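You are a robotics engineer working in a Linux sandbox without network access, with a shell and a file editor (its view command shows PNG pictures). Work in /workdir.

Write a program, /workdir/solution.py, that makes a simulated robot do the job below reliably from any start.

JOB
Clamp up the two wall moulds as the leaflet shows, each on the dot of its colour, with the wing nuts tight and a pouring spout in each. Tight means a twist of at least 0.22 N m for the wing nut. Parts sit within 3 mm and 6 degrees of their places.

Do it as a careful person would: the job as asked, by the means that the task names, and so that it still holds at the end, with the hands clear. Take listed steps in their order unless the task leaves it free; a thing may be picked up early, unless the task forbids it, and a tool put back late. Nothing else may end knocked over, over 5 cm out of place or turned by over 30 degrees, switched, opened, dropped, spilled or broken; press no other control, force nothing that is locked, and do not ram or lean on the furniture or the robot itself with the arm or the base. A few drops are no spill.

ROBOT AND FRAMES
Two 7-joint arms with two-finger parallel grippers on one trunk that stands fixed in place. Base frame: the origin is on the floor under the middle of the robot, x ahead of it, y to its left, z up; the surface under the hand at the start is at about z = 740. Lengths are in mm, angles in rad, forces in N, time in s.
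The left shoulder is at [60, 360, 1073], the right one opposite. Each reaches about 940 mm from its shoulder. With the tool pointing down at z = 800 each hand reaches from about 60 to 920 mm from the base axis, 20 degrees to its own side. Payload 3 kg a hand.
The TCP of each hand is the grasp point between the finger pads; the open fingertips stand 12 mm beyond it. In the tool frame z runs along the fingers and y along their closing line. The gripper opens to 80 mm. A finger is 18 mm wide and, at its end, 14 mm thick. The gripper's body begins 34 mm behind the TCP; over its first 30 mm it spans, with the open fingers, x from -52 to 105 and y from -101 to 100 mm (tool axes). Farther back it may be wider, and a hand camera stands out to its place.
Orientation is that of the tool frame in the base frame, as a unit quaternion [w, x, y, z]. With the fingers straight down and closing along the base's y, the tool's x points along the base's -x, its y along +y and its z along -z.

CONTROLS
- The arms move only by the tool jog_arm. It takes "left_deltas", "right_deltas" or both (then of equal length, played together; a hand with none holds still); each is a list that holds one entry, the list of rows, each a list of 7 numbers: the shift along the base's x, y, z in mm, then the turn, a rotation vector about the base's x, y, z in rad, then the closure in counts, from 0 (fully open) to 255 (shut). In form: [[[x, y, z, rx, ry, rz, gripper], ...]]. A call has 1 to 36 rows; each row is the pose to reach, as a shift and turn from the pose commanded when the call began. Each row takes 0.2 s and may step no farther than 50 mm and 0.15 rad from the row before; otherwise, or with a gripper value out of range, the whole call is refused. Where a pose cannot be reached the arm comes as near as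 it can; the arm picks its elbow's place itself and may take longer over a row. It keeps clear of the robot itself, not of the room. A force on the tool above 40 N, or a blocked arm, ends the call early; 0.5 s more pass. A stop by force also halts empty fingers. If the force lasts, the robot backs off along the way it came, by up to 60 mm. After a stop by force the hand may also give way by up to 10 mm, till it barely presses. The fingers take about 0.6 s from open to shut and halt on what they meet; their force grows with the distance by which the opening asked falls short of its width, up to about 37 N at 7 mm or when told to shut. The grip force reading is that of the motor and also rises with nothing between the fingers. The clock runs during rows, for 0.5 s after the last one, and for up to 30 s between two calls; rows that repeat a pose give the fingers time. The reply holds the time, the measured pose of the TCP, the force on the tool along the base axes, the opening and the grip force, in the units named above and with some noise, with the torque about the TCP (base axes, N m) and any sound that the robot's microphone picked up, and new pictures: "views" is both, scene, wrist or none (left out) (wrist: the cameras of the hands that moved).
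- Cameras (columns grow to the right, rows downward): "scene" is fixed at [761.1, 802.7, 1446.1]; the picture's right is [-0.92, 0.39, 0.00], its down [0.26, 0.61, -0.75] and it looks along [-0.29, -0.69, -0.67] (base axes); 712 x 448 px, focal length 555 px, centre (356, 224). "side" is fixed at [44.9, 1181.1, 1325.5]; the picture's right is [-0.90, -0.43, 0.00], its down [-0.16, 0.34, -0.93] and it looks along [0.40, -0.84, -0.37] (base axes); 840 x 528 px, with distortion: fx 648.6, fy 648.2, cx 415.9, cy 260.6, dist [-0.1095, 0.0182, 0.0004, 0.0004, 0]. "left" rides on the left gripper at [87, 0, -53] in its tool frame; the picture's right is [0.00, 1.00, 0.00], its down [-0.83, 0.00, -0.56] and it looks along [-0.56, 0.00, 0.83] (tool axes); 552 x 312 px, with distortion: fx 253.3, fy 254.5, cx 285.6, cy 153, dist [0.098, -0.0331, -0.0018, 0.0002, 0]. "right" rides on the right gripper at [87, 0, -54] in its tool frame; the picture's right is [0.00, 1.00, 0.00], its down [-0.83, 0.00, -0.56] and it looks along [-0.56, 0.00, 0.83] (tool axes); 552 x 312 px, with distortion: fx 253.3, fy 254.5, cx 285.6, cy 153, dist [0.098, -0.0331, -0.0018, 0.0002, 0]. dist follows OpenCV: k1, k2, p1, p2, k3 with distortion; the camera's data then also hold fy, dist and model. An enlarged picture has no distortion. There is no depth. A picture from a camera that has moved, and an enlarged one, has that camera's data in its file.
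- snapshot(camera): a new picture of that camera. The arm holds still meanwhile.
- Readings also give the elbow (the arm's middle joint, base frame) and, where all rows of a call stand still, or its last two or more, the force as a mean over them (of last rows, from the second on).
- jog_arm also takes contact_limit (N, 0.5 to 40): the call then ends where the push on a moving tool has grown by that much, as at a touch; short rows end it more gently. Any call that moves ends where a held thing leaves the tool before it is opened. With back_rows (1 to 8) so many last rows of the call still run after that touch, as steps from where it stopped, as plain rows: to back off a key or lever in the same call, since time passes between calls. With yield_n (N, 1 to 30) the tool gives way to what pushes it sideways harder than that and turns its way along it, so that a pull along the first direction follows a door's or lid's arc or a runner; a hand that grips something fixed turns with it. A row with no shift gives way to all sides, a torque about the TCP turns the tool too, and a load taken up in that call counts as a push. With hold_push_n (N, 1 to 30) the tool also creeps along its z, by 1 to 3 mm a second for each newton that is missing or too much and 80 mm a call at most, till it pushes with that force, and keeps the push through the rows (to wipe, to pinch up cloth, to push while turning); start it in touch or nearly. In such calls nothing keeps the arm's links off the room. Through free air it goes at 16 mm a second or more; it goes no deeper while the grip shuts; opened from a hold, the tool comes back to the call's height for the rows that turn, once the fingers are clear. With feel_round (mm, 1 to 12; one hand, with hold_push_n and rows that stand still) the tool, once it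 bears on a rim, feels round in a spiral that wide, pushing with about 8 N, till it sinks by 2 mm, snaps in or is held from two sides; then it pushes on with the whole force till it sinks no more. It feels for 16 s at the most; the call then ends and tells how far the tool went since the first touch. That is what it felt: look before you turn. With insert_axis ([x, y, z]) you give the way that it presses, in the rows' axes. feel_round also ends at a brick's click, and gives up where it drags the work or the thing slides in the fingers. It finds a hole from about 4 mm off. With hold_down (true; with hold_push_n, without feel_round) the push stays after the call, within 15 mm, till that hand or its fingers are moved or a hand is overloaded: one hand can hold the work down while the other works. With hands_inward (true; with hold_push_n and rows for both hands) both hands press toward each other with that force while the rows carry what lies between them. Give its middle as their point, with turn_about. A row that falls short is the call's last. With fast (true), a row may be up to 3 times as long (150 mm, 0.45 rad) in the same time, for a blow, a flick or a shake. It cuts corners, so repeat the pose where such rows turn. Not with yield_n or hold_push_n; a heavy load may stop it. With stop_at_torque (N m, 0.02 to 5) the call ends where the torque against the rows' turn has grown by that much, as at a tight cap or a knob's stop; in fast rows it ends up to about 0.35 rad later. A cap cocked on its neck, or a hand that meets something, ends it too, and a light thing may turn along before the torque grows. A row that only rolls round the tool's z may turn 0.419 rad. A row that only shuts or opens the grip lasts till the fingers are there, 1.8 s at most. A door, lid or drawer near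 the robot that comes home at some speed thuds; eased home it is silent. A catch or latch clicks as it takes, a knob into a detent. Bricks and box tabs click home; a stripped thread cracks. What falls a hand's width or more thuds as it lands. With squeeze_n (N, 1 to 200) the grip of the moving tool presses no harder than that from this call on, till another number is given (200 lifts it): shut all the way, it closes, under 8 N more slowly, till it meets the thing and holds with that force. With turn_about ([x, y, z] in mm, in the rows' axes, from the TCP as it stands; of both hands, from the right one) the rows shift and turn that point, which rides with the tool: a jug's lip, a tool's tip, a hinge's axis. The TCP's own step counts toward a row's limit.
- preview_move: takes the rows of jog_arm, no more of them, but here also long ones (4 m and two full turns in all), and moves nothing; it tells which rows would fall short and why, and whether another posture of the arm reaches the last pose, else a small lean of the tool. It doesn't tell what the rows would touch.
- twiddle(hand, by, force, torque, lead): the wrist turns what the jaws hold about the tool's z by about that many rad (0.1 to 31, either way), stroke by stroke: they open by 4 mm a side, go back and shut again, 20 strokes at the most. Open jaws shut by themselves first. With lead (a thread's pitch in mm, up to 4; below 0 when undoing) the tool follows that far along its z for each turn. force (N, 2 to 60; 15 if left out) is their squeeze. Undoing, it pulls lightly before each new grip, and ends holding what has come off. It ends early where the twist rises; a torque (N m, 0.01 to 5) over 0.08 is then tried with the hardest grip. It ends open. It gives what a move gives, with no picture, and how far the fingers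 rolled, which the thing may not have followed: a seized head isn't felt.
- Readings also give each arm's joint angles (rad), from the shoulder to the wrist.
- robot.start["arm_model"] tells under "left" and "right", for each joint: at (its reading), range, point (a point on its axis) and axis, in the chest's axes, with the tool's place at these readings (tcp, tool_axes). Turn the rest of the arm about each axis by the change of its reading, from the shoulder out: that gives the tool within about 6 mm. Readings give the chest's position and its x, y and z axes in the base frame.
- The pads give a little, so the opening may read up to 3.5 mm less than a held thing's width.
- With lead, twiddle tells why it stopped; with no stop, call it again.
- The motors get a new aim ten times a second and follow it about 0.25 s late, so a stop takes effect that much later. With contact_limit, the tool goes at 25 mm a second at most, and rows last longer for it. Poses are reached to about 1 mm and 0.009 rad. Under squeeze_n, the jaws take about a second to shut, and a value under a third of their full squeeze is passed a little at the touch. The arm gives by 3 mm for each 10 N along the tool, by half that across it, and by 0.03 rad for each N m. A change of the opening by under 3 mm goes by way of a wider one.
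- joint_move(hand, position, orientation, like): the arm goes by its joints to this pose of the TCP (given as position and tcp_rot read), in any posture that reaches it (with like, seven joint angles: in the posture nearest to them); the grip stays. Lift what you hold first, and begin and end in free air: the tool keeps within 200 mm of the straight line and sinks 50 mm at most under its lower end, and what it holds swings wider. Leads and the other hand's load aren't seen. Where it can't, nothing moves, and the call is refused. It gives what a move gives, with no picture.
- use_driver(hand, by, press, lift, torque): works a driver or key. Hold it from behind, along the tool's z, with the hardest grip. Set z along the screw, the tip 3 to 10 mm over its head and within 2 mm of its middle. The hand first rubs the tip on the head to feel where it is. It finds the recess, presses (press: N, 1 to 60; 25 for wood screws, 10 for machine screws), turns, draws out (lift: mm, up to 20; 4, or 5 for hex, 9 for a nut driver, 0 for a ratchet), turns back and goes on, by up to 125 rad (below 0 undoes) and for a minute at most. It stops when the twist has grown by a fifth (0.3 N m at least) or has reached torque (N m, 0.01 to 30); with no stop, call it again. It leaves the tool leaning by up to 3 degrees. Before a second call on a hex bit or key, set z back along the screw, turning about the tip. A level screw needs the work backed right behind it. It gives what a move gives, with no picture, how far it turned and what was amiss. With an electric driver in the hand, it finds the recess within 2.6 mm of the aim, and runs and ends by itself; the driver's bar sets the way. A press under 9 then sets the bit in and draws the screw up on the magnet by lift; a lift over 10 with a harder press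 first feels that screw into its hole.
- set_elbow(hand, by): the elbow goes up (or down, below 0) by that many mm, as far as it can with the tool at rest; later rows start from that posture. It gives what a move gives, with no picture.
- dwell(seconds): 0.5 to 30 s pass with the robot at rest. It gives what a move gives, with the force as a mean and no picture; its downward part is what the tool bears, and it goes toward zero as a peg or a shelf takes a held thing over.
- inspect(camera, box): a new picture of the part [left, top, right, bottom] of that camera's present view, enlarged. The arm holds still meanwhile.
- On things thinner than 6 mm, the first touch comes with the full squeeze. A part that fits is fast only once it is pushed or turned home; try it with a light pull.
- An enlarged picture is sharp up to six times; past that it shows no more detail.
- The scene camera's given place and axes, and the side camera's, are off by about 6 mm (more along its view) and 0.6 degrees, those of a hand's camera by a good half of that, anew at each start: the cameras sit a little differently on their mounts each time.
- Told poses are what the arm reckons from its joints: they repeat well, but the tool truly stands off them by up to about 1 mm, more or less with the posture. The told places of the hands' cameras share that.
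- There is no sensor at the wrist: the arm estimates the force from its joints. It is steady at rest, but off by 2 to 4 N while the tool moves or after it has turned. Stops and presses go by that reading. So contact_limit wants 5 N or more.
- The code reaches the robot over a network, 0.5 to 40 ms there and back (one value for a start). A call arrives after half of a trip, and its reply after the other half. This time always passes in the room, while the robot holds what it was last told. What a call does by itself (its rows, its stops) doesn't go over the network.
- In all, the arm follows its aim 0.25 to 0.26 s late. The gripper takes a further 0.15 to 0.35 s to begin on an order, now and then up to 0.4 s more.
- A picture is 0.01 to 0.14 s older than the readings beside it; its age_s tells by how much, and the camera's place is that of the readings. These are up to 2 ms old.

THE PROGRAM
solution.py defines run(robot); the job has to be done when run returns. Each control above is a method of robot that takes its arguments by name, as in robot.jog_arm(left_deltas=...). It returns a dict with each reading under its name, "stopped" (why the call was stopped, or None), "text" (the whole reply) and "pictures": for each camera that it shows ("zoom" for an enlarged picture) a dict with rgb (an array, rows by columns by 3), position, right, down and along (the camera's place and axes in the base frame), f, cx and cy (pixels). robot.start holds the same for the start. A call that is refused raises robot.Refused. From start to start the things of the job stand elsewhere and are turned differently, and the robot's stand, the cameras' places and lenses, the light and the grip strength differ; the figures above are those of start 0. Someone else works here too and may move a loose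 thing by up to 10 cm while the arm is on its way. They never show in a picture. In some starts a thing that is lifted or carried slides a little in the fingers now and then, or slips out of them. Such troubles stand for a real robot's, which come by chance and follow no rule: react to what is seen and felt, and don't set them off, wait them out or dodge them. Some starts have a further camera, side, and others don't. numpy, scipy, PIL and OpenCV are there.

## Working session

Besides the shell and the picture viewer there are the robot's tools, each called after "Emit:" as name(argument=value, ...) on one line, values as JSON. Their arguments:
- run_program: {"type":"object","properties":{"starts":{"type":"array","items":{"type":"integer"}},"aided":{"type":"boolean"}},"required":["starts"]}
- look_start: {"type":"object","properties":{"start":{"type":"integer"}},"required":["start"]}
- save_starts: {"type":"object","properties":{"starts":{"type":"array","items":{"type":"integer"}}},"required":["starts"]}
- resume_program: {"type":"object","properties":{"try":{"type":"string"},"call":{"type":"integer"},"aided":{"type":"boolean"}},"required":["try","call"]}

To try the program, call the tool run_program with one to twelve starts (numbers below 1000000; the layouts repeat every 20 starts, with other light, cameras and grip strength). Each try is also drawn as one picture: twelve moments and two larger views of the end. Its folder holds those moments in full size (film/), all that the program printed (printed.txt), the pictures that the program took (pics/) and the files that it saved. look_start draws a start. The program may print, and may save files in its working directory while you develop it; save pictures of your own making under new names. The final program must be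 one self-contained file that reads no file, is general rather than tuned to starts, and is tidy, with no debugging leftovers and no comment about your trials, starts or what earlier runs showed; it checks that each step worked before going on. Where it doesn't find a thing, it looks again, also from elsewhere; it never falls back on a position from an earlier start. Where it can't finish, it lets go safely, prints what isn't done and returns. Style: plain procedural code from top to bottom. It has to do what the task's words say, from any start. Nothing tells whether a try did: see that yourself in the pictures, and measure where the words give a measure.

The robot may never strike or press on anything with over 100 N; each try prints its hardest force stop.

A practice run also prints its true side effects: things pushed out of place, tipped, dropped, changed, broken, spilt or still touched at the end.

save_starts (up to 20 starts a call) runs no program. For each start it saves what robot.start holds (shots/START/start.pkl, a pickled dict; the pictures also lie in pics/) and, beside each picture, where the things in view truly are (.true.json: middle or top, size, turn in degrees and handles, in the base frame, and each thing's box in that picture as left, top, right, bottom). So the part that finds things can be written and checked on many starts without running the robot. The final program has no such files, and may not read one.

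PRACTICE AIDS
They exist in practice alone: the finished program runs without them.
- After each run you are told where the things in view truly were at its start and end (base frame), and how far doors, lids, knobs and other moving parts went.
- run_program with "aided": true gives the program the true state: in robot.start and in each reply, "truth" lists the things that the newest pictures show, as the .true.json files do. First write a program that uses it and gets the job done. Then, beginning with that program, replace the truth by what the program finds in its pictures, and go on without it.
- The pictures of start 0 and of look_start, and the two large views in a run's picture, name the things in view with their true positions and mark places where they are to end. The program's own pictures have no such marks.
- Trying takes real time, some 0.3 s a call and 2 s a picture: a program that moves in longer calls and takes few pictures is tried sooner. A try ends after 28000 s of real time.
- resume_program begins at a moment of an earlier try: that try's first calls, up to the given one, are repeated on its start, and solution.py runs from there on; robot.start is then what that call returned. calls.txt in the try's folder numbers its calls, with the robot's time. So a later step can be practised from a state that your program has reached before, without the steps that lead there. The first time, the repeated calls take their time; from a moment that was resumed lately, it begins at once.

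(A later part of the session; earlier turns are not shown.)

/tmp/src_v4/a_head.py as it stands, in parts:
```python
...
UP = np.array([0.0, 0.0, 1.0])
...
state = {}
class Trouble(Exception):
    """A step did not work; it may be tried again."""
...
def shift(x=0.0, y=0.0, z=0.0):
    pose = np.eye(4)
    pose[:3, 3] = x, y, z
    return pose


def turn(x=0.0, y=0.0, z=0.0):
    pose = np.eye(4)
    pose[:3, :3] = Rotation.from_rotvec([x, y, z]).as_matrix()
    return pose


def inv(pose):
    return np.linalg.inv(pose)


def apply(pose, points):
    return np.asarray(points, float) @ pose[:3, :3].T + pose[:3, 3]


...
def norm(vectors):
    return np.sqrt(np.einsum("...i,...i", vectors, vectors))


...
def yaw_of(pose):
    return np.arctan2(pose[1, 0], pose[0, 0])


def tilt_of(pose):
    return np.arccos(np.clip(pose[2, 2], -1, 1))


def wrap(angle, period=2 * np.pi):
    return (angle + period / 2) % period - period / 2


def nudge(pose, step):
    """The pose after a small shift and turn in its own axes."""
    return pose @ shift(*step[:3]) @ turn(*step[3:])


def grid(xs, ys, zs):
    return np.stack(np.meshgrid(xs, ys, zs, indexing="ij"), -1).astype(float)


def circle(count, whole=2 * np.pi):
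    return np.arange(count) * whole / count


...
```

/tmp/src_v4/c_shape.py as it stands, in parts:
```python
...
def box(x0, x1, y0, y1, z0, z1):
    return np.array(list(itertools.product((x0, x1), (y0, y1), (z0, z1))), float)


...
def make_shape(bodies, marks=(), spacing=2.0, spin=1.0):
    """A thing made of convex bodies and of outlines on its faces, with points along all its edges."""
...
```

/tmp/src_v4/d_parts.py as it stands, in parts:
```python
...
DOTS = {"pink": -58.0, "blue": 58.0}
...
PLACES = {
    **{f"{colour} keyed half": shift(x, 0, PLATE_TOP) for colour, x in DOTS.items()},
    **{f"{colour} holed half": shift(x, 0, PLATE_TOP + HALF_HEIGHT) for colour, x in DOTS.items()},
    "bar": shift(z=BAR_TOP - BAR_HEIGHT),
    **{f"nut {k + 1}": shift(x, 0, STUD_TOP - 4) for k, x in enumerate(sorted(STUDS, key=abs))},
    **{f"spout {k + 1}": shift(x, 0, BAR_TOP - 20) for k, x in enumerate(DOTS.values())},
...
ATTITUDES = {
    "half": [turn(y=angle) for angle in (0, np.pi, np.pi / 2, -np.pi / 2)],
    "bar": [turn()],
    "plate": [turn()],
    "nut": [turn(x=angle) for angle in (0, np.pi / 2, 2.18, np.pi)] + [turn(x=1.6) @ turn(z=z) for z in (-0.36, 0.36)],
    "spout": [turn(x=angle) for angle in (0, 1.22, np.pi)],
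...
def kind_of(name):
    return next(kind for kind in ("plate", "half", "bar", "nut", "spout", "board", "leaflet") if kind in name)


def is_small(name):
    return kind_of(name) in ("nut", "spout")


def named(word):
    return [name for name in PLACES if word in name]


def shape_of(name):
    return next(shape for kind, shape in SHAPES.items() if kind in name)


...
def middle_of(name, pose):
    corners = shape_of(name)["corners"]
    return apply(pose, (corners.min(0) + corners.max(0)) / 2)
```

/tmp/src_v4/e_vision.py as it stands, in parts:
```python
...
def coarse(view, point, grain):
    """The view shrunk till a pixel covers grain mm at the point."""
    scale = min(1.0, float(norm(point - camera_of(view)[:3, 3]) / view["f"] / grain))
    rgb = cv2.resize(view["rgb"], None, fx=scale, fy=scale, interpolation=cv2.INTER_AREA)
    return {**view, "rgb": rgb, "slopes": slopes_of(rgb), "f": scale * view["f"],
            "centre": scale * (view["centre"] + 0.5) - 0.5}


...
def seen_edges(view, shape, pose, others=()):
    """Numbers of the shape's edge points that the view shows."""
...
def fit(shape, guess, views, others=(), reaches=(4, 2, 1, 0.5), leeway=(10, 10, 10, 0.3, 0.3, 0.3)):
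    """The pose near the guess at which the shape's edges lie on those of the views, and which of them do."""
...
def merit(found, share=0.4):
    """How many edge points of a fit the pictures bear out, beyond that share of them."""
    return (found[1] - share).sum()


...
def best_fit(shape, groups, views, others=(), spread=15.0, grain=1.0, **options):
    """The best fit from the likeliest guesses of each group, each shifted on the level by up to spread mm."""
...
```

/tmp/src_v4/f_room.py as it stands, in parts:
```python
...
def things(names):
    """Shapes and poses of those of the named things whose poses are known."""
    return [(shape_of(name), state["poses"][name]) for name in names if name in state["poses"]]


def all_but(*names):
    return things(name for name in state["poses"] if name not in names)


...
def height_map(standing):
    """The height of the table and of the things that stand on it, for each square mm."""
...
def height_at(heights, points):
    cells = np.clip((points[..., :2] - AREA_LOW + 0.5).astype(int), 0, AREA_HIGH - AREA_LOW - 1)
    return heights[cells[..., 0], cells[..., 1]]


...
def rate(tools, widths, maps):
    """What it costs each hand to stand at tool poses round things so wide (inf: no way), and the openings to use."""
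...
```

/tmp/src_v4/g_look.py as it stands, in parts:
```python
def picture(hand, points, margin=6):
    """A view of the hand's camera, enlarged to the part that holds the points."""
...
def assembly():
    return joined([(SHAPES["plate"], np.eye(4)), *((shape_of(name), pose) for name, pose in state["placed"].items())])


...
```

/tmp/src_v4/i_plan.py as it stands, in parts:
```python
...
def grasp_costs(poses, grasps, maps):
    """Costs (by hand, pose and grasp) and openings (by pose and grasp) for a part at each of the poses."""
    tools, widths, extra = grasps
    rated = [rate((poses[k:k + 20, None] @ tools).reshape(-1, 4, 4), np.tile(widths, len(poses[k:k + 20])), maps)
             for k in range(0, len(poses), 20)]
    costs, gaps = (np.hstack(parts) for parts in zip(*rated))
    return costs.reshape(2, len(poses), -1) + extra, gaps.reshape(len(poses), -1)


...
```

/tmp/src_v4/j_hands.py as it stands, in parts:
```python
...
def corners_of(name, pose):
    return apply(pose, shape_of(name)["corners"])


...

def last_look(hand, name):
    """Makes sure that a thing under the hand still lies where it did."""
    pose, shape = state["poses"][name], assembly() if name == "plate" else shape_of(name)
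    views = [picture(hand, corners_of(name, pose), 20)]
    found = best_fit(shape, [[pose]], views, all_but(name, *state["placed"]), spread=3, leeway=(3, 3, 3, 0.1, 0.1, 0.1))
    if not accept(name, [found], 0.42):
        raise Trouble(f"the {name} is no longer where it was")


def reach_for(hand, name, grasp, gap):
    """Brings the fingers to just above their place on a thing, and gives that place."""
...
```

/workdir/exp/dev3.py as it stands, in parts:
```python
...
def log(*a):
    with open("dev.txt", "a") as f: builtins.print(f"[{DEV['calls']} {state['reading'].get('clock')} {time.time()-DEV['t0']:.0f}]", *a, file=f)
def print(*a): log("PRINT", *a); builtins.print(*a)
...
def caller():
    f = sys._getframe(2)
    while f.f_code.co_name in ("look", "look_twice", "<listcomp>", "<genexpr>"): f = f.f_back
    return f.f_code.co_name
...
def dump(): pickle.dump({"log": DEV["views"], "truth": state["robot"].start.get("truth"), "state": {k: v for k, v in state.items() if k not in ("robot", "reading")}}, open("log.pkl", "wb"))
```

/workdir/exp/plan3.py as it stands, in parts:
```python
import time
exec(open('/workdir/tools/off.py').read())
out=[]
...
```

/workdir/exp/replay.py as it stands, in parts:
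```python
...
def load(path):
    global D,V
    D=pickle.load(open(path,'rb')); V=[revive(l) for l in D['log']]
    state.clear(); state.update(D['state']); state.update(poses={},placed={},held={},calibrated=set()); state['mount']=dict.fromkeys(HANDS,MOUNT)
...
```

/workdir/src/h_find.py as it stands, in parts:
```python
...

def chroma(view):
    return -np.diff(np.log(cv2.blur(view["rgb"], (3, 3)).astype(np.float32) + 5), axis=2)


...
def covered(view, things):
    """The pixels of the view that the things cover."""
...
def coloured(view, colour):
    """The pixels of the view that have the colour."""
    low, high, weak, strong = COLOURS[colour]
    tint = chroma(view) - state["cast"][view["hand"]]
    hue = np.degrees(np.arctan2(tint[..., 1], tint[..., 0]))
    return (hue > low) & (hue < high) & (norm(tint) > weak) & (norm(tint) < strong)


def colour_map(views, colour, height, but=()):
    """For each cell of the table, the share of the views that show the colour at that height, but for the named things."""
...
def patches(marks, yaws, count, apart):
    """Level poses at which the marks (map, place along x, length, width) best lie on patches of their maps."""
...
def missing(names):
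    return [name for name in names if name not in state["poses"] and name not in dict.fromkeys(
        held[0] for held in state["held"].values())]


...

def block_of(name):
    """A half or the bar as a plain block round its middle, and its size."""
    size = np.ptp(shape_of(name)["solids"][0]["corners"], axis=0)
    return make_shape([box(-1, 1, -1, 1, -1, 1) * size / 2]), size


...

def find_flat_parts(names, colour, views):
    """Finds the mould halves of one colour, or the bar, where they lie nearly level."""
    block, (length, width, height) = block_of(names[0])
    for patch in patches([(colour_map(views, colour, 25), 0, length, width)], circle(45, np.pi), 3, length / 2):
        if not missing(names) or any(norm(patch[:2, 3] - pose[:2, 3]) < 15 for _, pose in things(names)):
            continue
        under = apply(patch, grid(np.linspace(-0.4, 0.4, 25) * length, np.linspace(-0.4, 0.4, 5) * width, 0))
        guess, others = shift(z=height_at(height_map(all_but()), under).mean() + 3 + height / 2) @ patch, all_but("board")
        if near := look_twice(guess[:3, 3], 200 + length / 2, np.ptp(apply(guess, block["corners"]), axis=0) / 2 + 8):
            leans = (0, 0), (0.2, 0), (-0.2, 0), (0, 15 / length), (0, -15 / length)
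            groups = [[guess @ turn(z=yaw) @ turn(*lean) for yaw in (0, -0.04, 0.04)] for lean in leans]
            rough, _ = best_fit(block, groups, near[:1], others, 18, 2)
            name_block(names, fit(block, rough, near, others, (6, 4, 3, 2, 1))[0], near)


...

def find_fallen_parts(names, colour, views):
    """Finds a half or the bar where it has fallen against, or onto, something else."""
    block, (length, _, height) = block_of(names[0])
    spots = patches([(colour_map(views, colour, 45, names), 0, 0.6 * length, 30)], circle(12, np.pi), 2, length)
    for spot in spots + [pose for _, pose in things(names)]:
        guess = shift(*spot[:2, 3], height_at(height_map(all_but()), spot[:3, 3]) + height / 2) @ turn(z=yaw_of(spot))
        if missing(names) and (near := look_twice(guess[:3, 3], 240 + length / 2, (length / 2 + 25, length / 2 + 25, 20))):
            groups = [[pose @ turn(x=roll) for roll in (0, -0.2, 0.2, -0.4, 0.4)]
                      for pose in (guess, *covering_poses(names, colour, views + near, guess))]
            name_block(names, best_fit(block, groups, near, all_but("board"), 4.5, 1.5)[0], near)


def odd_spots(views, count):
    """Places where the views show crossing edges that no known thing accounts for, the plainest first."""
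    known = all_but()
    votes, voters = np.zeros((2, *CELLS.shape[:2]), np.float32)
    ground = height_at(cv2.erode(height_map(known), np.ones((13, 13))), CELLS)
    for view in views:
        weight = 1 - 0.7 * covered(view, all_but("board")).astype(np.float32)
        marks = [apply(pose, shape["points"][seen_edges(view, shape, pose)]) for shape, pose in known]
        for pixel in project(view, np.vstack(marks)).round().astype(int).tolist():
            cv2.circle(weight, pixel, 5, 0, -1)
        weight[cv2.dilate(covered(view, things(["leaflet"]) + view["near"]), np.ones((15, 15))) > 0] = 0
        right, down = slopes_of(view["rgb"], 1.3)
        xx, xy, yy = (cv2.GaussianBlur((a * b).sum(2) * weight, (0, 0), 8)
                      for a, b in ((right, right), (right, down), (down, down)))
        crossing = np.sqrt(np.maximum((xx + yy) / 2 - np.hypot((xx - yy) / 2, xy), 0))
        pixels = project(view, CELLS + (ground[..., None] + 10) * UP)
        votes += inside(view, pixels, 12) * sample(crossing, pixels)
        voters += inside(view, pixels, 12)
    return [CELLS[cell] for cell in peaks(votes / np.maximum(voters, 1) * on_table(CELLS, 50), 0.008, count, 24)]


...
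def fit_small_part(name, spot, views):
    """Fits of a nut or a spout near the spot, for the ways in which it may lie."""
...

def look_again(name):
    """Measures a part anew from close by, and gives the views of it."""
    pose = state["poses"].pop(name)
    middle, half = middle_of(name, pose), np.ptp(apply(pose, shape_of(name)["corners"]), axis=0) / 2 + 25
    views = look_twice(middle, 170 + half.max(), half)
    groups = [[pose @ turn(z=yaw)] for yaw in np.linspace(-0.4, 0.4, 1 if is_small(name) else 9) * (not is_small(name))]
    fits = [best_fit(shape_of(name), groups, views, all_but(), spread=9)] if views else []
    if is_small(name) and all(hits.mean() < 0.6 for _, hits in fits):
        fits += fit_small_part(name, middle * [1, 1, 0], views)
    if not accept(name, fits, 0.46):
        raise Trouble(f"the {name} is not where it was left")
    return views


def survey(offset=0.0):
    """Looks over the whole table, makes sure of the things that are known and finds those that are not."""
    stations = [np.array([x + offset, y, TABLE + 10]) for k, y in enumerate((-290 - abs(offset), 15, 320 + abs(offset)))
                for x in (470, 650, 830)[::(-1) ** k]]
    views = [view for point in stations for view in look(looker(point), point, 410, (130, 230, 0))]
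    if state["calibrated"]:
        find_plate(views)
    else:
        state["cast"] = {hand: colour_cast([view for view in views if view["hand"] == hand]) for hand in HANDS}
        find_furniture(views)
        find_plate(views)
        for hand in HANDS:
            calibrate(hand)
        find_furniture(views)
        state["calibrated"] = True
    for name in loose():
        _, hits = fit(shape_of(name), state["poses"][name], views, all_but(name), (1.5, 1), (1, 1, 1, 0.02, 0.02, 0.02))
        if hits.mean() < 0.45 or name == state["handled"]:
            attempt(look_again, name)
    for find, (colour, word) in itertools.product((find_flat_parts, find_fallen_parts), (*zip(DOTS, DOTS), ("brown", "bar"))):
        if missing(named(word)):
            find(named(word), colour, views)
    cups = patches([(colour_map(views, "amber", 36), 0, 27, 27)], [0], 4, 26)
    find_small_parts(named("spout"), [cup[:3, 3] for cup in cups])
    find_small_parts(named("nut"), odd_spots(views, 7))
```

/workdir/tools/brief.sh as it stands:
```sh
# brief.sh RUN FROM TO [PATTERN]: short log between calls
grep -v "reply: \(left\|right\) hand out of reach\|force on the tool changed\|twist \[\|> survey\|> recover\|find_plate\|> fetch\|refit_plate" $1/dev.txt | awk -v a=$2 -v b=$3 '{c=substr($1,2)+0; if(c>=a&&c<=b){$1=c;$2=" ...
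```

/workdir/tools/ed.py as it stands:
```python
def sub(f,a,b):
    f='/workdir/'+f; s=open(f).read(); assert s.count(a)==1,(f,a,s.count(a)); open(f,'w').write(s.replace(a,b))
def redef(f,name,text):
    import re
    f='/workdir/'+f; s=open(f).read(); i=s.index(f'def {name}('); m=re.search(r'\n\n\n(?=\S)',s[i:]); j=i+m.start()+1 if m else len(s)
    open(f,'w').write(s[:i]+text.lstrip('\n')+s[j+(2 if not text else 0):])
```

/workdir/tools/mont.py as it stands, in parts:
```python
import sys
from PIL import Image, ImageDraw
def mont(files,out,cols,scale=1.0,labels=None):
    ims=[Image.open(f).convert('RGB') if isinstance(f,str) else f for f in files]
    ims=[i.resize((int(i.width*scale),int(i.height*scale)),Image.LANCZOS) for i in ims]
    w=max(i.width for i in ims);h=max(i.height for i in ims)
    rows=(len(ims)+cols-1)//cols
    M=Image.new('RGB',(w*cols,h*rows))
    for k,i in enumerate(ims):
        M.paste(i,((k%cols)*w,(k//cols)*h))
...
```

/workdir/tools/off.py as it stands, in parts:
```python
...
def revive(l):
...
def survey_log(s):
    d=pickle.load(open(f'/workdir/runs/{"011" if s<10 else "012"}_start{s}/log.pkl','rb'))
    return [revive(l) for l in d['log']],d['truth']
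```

```bash
cd /workdir; F=""; for s in 0 1 9 16 19; do F="$F $(ls runs/022_start$s/o*keyed_half.jpg | tail -1)"; done; python tools/mont.py view/m.png 3 0.8 $F $(ls runs/022_start8/o*bar.jpg | tail -1) $(ls runs/022_start18/o*nut_2.jpg | tail -3); bash tools/brief.sh runs/022_start18 1040 1200 "nut 2"; bash tools/brief.sh runs/022_start19 150 520 "blue keyed\|feel" | head -24
```

```text
1067 accept look_again nut 2 [755.2 258.8 750.8] yaw -0.0 tilt 0.5 q 0.73/481 ERR [ 0.2 -0.1 -0.2] -0.0 0.5
1070 accept last_look nut 2 [755.4 259.5 750.4] yaw -0.4 tilt 2.2 q 0.47/214 ERR [ 0.3 0.2 -0.6] -0.4 2.2
1072 REJECT last_look nut 2 [751. 255.8 752.8] yaw -6.3 tilt 5.7 q 0.04/146 ERR [-3.9 -4.2 1.7] -6.3 5.7
1072 PRINT Setback: the nut 2 is no longer where it was
1103 accept look_again nut 2 [755.3 259.2 751.2] yaw 0.6 tilt 1.0 q 0.73/524 ERR [0.2 0. 0.2] 0.6 1.0
1106 accept last_look nut 2 [755.2 258.4 751.6] yaw 0.5 tilt 0.8 q 0.46/244 ERR [ 0.2 -0.7 0.6] 0.5 0.8
1108 REJECT last_look nut 2 [751.8 257.6 751.4] yaw 7.2 tilt 8.3 q 0.02/147 ERR [-3.8 -2.8 0.3] 7.2 8.3
1108 PRINT Setback: the nut 2 is no longer where it was
1110 PRINT Not done: nut 2, nut 3, spout 1, spout 2
221 accept last_look blue keyed half [ 568.5 -234.2 749.9] yaw -28.0 tilt 0.3 q 0.85/355 ERR [ 0.4 -0.2 -0.6] -0.0 0.3
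223 accept last_look blue keyed half [ 568.6 -234.4 750.2] yaw -28.1 tilt 0.5 q 0.80/352 ERR [ 0.6 -0.5 -0.3] -0.1 0.5
243 accept look_again blue keyed half [440.5 -61.3 739.6] yaw 135.1 tilt 0.5 q 0.87/726 ERR [-0.4 -0.2 0.1] 0.1 0.5
249 accept last_look blue keyed half [440.4 -61.2 739.3] yaw 135.0 tilt 0.2 q 0.93/356 ERR [-0.6 -0.2 -0.2] -0.0 0.2
251 accept last_look blue keyed half [440.6 -61.5 739.9] yaw 135.0 tilt 0.2 q 0.78/350 ERR [-0.4 -0.5 0.4] -0.0 0.2
261 PRINT Setback: INJECTED drop of blue keyed half
296 REJECT name_block blue keyed half [666. 40.8 781.4] yaw 96.3 tilt 165.6 q 0.28/443 ERR [ 2.2 -0.6 -2.7] -0.7 139.6
301 REJECT name_block blue keyed half [655.2 70.1 777.8] yaw -82.6 tilt 172.1 q 0.21/373 ERR [-4.6 30.1 -6.6] -179.6 146.1
306 accept name_block blue keyed half [656.5 39.6 762. ] yaw 97.2 tilt 25.8 q 0.86/772 ERR [ 0.4 -0.8 -0.7] 0.2 -0.2
307 TRUTH blue keyed half [([661.0, 41.0, 773.0], 97.0, 26)] FOUND
311 accept last_look blue keyed half [656.2 39.6 762.1] yaw 97.1 tilt 26.3 q 0.68/399 ERR [ 0.2 -0.8 -0.6] 0.1 0.3
313 accept last_look blue keyed half [656.2 39.4 763.3] yaw 97.1 tilt 26.4 q 0.72/303 ERR [ 0.3 -0.9 0.6] 0.1 0.4
322 REJECT look_again blue keyed half [664.5 8.4 755.5] yaw 98.7 tilt 5.2 q 0.27/711 ERR [ 1.5 0.4 -4.1] -1.3 -13.8
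322 PRINT Setback: the blue keyed half is not where it was left
366 accept name_block blue keyed half [660.2 7.3 759.3] yaw 100.0 tilt 19.2 q 0.76/775 ERR [-0. -0.1 -0.9] -0.0 0.2
369 accept last_look blue keyed half [660.6 6.4 759.1] yaw 99.9 tilt 19.5 q 0.68/398 ERR [ 0.4 -0.8 -1.1] -0.1 0.5
371 accept last_look blue keyed half [660.7 6.1 759.9] yaw 99.9 tilt 19.5 q 0.59/367 ERR [ 0.4 -1.2 -0.3] -0.1 0.5
380 REJECT look_again blue keyed half [666.9 6.5 754.1] yaw 97.1 tilt 3.4 q 0.28/742 ERR [ 0.4 -1. -5.4] 0.1 -16.6
380 PRINT Setback: the blue keyed half is not where it was left
409 accept name_block blue keyed half [662.9 6.7 759.8] yaw 96.8 tilt 19.6 q 0.70/775 ERR [-0.2 -0.8 -0.3] -0.2 -0.4
413 accept last_look blue keyed half [662.6 6.6 759.5] yaw 96.8 tilt 19.8 q 0.68/381 ERR [-0.6 -0.9 -0.7] -0.2 -0.2
415 accept last_look blue keyed half [662.7 6.6 760. ] yaw 96.9 tilt 19.5 q 0.73/280 ERR [-0.5 -0.9 -0.1] -0.1 -0.5
424 REJECT look_again blue keyed half [667.3 6.5 753.4] yaw 96.3 tilt 3.3 q 0.28/731 ERR [ 0.8 -0.1 -7.1] -0.7 -17.7
424 PRINT Setback: the blue keyed half is not where it was left
```

View /workdir/view/m.png

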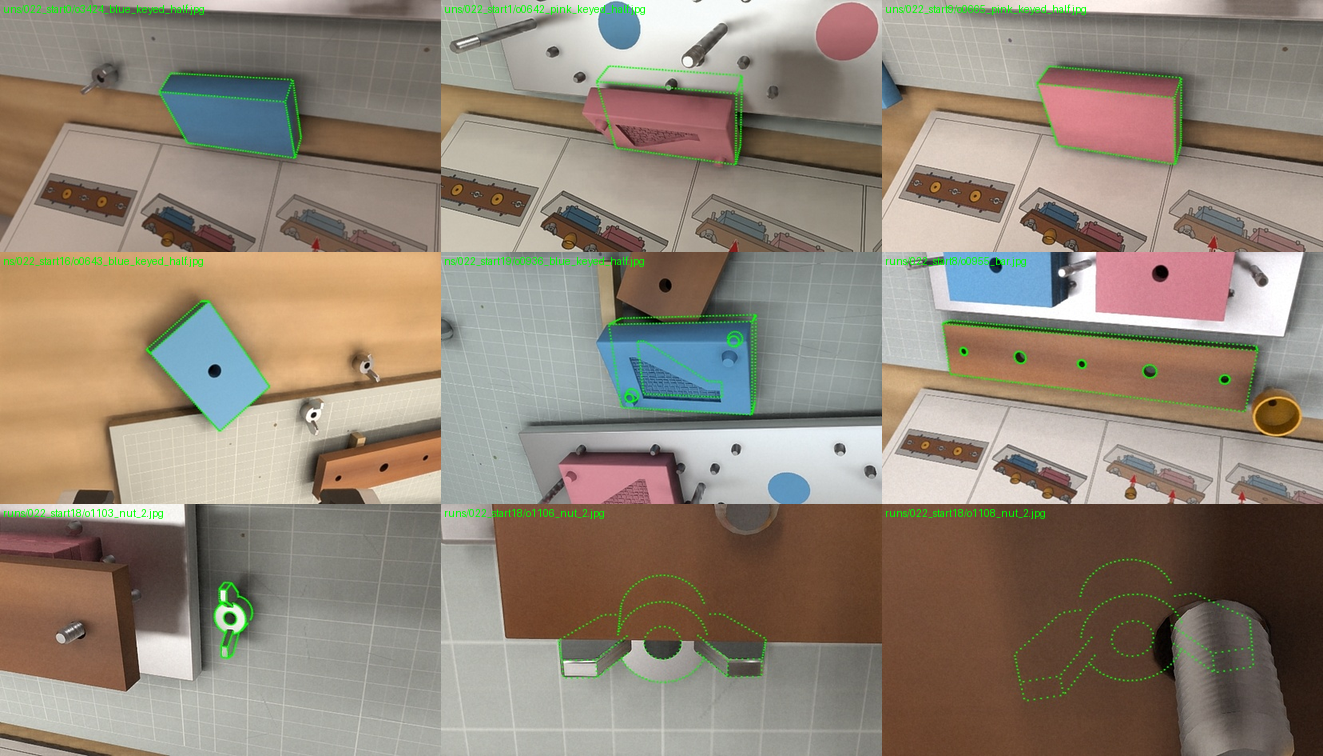

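```bash
cd /workdir && python - <<'E'
exec(open('tools/ed.py').read())
s=open('src/h_find.py').read(); i=s.index('def block_of('); j=s.index('def odd_spots(')
open('src/h_find.py','w').write(s[:i]+'''def block_of(colour):
    """The flat parts of a colour as a plain block round its middle, and its size."""
    size = np.ptp(shape_of(FLAT_PARTS[colour][0])["solids"][0]["corners"], axis=0)
    return make_shape([box(-1, 1, -1, 1, -1, 1) * size / 2]), size


def covering_poses(colour, guess, views):
    """Poses of a block, leaning any way, that cover the most of the colour for which no known part accounts."""
    def worth(pose):
        return sum(gain[covered(view, [(block, pose)]) > 0].sum() for view, gain in zip(views, gains))

    (block, size), known, chance = block_of(colour), things(["leaflet", *FLAT_PARTS[colour]]), np.random.default_rng(0)
    views = [coarse(view, guess[:3, 3], 2) for view in views]
    gains = [np.where(coloured(view, colour), 1.0 - covered(view, known), -1) for view in views]
    poses = [guess @ turn(z=yaw) @ turn(x=roll) for yaw in circle(4, np.pi) for roll in circle(3, np.pi)]
    for stride in np.geomspace(14, 1, 30):
        steps = chance.normal(0, stride, (24, 6)) / [1, 1, 1, *size[[1, 0, 0]] / 2]
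        jolts = [np.eye(4), *(nudge(np.eye(4), step) for step in steps)]
        poses = [max(pose @ jolts, key=worth) for pose in poses]
    return sorted(poses, key=worth)[-5:]


def is_free(colour, pose):
    """Whether a block at this pose keeps out of the known parts of its colour."""
    size, steps = block_of(colour)[1], np.linspace(-0.35, 0.35, 9)
    points = apply(pose, grid(steps, steps, 0) * size)
    return not any((np.abs(apply(inv(known), points) / size - UP / 2) < 0.5).all(-1).any()
                   for _, known in things(FLAT_PARTS[colour]))


def find_flat_part(colour, guess):
    """Looks closely at a block near the guess, notes it as the part whose marks it bears, and gives the views."""
    (block, size), others = block_of(colour), all_but("board")
    views = look_twice(guess[:3, 3], 200 + size[0] / 2, np.ptp(apply(guess, block["corners"]), axis=0) / 2 + 18)
    if not views:
        return views
    fits = [best_fit(block, [[pose @ turn(x=roll) for roll in (0, -0.2, 0.2, -0.4, 0.4)]], views, others, 7, 1.5)
            for pose in (guess, *covering_poses(colour, guess, views))]
    pose = max(fits, key=lambda found: (is_free(colour, found[0]), merit(found)))[0]
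    guesses = [pose @ turn(x=np.pi * (pose[2, 2] < 0)) @ turn(z=yaw) @ attitude @ shift(z=-size[2] / 2)
               for attitude in ATTITUDES[kind_of(FLAT_PARTS[colour][0])][:2] for yaw in circle(2)]
    fits = [(name, fit(shape_of(name), guess, views, others, (1.5, 1, 1)))
            for name in FLAT_PARTS[colour] if name not in state["placed"] for guess in guesses]
    name, found = max(fits, key=lambda entry: merit(entry[1], 0.3))
    accept(name, [found] * is_free(colour, pose), 0.48)
    return views


def find_flat_parts(colour, views):
    """Seeks the halves of one colour, or the bar: lying level, then fallen against something, then on its fellow."""
    names, (length, width, height) = FLAT_PARTS[colour], block_of(colour)[1]

    def seek(spots):
        for spot in spots:
            under = apply(spot, grid(np.linspace(-0.4, 0.4, 25) * length, np.linspace(-0.4, 0.4, 5) * width, 0))
            ground = height_at(height_map(all_but()), under).mean()
            if missing(names):
                find_flat_part(colour, shift(*spot[:2, 3], ground + height / 2 + 2) @ turn(z=yaw_of(spot)))

    seek(patches([(colour_map(views, colour, 25, names), 0, length, width)], circle(45, np.pi), 3, length / 2))
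    seek(patches([(colour_map(views, colour, 45, names), 0, 0.6 * length, 30)], circle(12, np.pi), 2, length))
    seek([pose for _, pose in things(names)])


'''+s[j:])
sub('src/h_find.py','''

def chroma(''','''FLAT_PARTS = {"pink": named("pink"), "blue": named("blue"), "brown": ["bar"]}


def chroma(''')
redef('src/h_find.py','look_again','''
def look_again(name):
    """Measures a part anew from close by, and gives the views of it."""
    pose = state["poses"].pop(name)
    middle = middle_of(name, pose)
    if is_small(name):
        views = look_twice(middle, 215, np.ptp(apply(pose, shape_of(name)["corners"]), axis=0) / 2 + 25)
        fits = [best_fit(shape_of(name), [[pose]], views, all_but(), spread=9)] if views else []
        if all(hits.mean() < 0.6 for _, hits in fits):
            fits += fit_small_part(name, middle * [1, 1, 0], views)
        accept(name, fits, 0.46)
    else:
        colour = next(colour for colour, names in FLAT_PARTS.items() if name in names)
        views = find_flat_part(colour, pose @ shift(z=block_of(colour)[1][2] / 2))
    if missing([name]):
        raise Trouble(f"the {name} is not where it was left")
    return views
''')
sub('src/h_find.py','''    for find, (colour, word) in itertools.product((find_flat_parts, find_fallen_parts), (*zip(DOTS, DOTS), ("brown", "bar"))):
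        if missing(named(word)):
            find(named(word), colour, views)
''','''    for colour, names in FLAT_PARTS.items():
        if missing(names):
            find_flat_parts(colour, views)
''')
redef('src/j_hands.py','last_look','''
def last_look(hand, name):
    """Makes sure that a thing under the hand still lies where it did, if enough of it shows from there."""
    pose = state["poses"][name]
    shape, others = (assembly(), all_but(name, *state["placed"])) if name == "plate" else (shape_of(name), all_but(name))
    view = picture(hand, corners_of(name, pose), 20)
    if len(seen_edges(view, shape, pose, others)) > 60 and not accept(
            name, [best_fit(shape, [[pose]], [view], others, spread=3, leeway=(3, 3, 3, 0.1, 0.1, 0.1))], 0.42):
        raise Trouble(f"the {name} is no longer where it was")
''')
sub('src/i_plan.py','''    rated = [rate((poses[k:k + 20, None] @ tools).reshape(-1, 4, 4), np.tile(widths, len(poses[k:k + 20])), maps)
             for k in range(0, len(poses), 20)]''','''    rated = [rate((some[:, None] @ tools).reshape(-1, 4, 4), np.tile(widths, len(some)), maps)
             for some in np.array_split(poses, len(poses) // 6 + 1)]''')
E
cat > exp/flat.py <<'E'
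# cuts test cases for the flat part search out of logs (cases/*.pkl), or runs them
exec(open('/workdir/tools/off.py').read())
import os,time
def pack(L): return [{**l,'rgb':cv2.imencode('.png',l['rgb'])[1] if l['rgb'].ndim==3 else l['rgb']} for l in L]
def unpack(L): return [revive({**l,'rgb':cv2.imdecode(l['rgb'],1)}) for l in L]
FL=('find_flat_parts','find_fallen_parts','find_flat_part')
if sys.argv[1]=='cut':
    os.makedirs('cases',exist_ok=True)
    for run in sys.argv[2:]:
        if not os.path.exists(run+'/log.pkl'): continue
        d=pickle.load(open(run+'/log.pkl','rb')); L=d['log']; tags=[l['tag'] for l in L]; n=tags.index('last_look') if 'last_look' in tags else len(L); st=d['state']
        P=[t for t in d['truth'] if 'plate' in t['name']][0]
        before={'poses':{'board':st['poses']['board'],'leaflet':st['poses']['leaflet'],'plate':shift(*P['centre'])@shift(z=-36)@turn(z=np.radians(P['yaw']))},'placed':{},'mount':st['mount'],'cast':st['cast']}
        pickle.dump({'state':before,'wide':pack([l for l in L[:n] if l['tag'] in('survey','<listcomp>')]),'near':pack([l for l in L[:n] if l['tag'] in FL]),'truth':d['truth']},open(f'cases/{run[5:]}_i.pkl','wb'))
        pickle.dump({k:v for k,v in st.items()},open(f'cases/{run[5:]}.end','wb'))
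        for k,D in enumerate(pickle.load(open(run+'/drops.pkl','rb')) if os.path.exists(run+'/drops.pkl') else []):
            S=L[slice(*D['views'])]
            if not is_small(D['name']): pickle.dump({'state':D['before'],'wide':pack([l for l in S if l['tag']=='survey']),'near':pack([l for l in S if l['tag'] in FL]),'truth':D['truth'],'after':D['after'],'name':D['name']},open(f'cases/{run[5:]}_d{k}.pkl','wb'))
        del d,L
    sys.exit()
def look_twice(point,*a):
    global looks; looks+=1
    k=min(range(0,len(N),2),key=lambda k:norm((N[k]['c']-point)[:2])); return N[k:k+2] if norm((N[k]['c']-point)[:2])<45 else []
for f in sys.argv[1:]:
    C=pickle.load(open(f,'rb')); state.clear(); state.update(C['state'],held={}); W,N=unpack(C['wide']),unpack(C['near']); out=[]; t0=time.time(); looks=0; Q={}
    want=[n for n in missing(PLACES) if not is_small(n)]; _a=globals().get('_a',accept)
    def accept(name,fits,least): Q[name]=fits and fits[0][1].mean(); return _a(name,fits,least)
    for colour,names in FLAT_PARTS.items():
        if missing(names): find_flat_parts(colour,W)
    for name in want:
        if name not in state['poses']: out.append(f'!!MISSING {name} {Q.get(name)}'); continue
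        pose=state['poses'][name]; key=name.split()[-2] if 'half' in name else 'bar'; c=middle_of(name,pose)
        t=min([t for t in C['truth'] if key in t['name']],key=lambda t:norm(c-t['centre']),default=None)
        if t is None: out.append('?'); continue
        e=norm((c-t['centre'])[:2]),abs(c-t['centre'])[2],abs(wrap(np.degrees(yaw_of(pose))-t['yaw'],360 if key=='keyed' and t['tilt']<90 else 180)),abs(wrap(np.degrees(tilt_of(pose))-t['tilt'],180 if key=='bar' else 360))
        out.append(f"{Q[name]:.2f}"+(f"(t{t['tilt']})" if t['tilt']>15 else '')+(f' !!{name} {np.round(e,1)}' if max(e)>3 else ''))
    print(f[6:-4].replace('start',''),f'L{looks}',*out,flush=True,end='; ')
E
export OMP_NUM_THREADS=1 OPENBLAS_NUM_THREADS=1; python exp/flat.py cut runs/021_start* runs/022_start*; rm runs/022_start{0,11}/log.pkl
python exp/flat.py cases/*_d?.pkl > /tmp/w1.txt 2>&1 & time python exp/flat.py cases/*_i.pkl > /tmp/w2.txt 2>&1; wait; cat /tmp/w1.txt; echo; cat /tmp/w2.txt
```

```text
022_0_d0 L1 0.87; 022_0_d1 L1 0.71(t169); 022_11_d0 L1 0.68; 022_11_d1 L1 0.88; 022_11_d2 L1 0.96; 022_11_d3 L1 0.77; 022_14_d0 L1 0.75; 022_14_d1 L1 0.76; 022_14_d2 L1 0.99; 022_14_d3 L1 0.98; 022_16_d0 L1 0.73(t26); 022_17_d0 L1 0.68(t31); 022_17_d1 L1 0.90; 022_17_d2 L1 0.83(t180) !!blue holed half [107.5   9.3   0.5 179.8]; 022_17_d3 L1 0.99; 022_18_d0 L1 0.88; 022_18_d1 L1 0.92; 022_18_d2 L1 0.98; 022_19_d0 L1 0.84; 022_19_d1 L1 0.59(t26); 022_1_d0 L1 0.74(t40); 022_6_d0 L1 0.92; 022_8_d0 L1 0.89; 022_8_d1 L1 0.61; 022_8_d2 L1 0.81; 022_9_d0 L1 0.65(t165); 
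021_10_i L5 0.80 0.80 0.99 1.00 0.96; 021_12_i L5 0.87 0.63 0.97 0.98 0.98; 021_13_i L5 0.74 0.69 0.97 0.98 0.93; 021_14_i L5 0.68 0.70 0.98 1.00 0.89; 021_15_i L5 0.83 0.79 0.98 0.98 0.99; 021_16_i L5 0.74 0.69 1.00 1.00 0.99; 021_18_i L5 0.81 0.92 0.97 0.99 0.98; 021_19_i L5 0.80 0.75 0.97 0.98 0.93; 021_2_i L5 0.67(t17) 0.85 0.95 1.00 0.90; 021_4_i L5 0.89 0.72 1.00 0.99 0.97; 021_5_i L5 0.88 0.82 0.98 1.00 0.94; 021_7_i L5 0.68 0.92 0.94 0.98 0.87; 022_0_i L5 0.85 0.67 0.97 0.99 0.62; 022_11_i L5 0.85 0.85 0.99 0.99 0.98; 022_14_i L5 0.72 0.87 0.97 0.99 0.96; 022_16_i L5 0.68 0.63 1.00 0.99 0.99; 022_17_i L5 0.78 0.80 0.98 0.98 0.99; 022_18_i L5 0.63 0.88 0.98 0.99 0.98; 022_19_i L5 0.81 0.85 0.97 0.99 0.93; 022_1_i L5 0.86 0.68 0.89 0.97 0.97; 022_6_i L5 0.84 0.84 0.98 1.00 0.79; 022_8_i L5 0.70(t17) 0.70 0.94 0.99 0.94; 022_9_i L5 0.79 0.78 0.98 0.97 0.90; 
real	5m15.270s
user	6m38.885s
sys	0m1.798s
```

```bash
cd /workdir; ls; wc -l src/*.py
```

```text
cases
exp
pics
runs
shots
solution.py
src
start0
tools
view
  100 src/a_head.py
  142 src/b_arm.py
   68 src/c_shape.py
  115 src/d_parts.py
  200 src/e_vision.py
  149 src/f_room.py
  116 src/g_look.py
  276 src/h_find.py
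  144 src/i_plan.py
  282 src/j_hands.py
  116 src/k_nuts.py
  154 src/z_run.py
 1862 total
```

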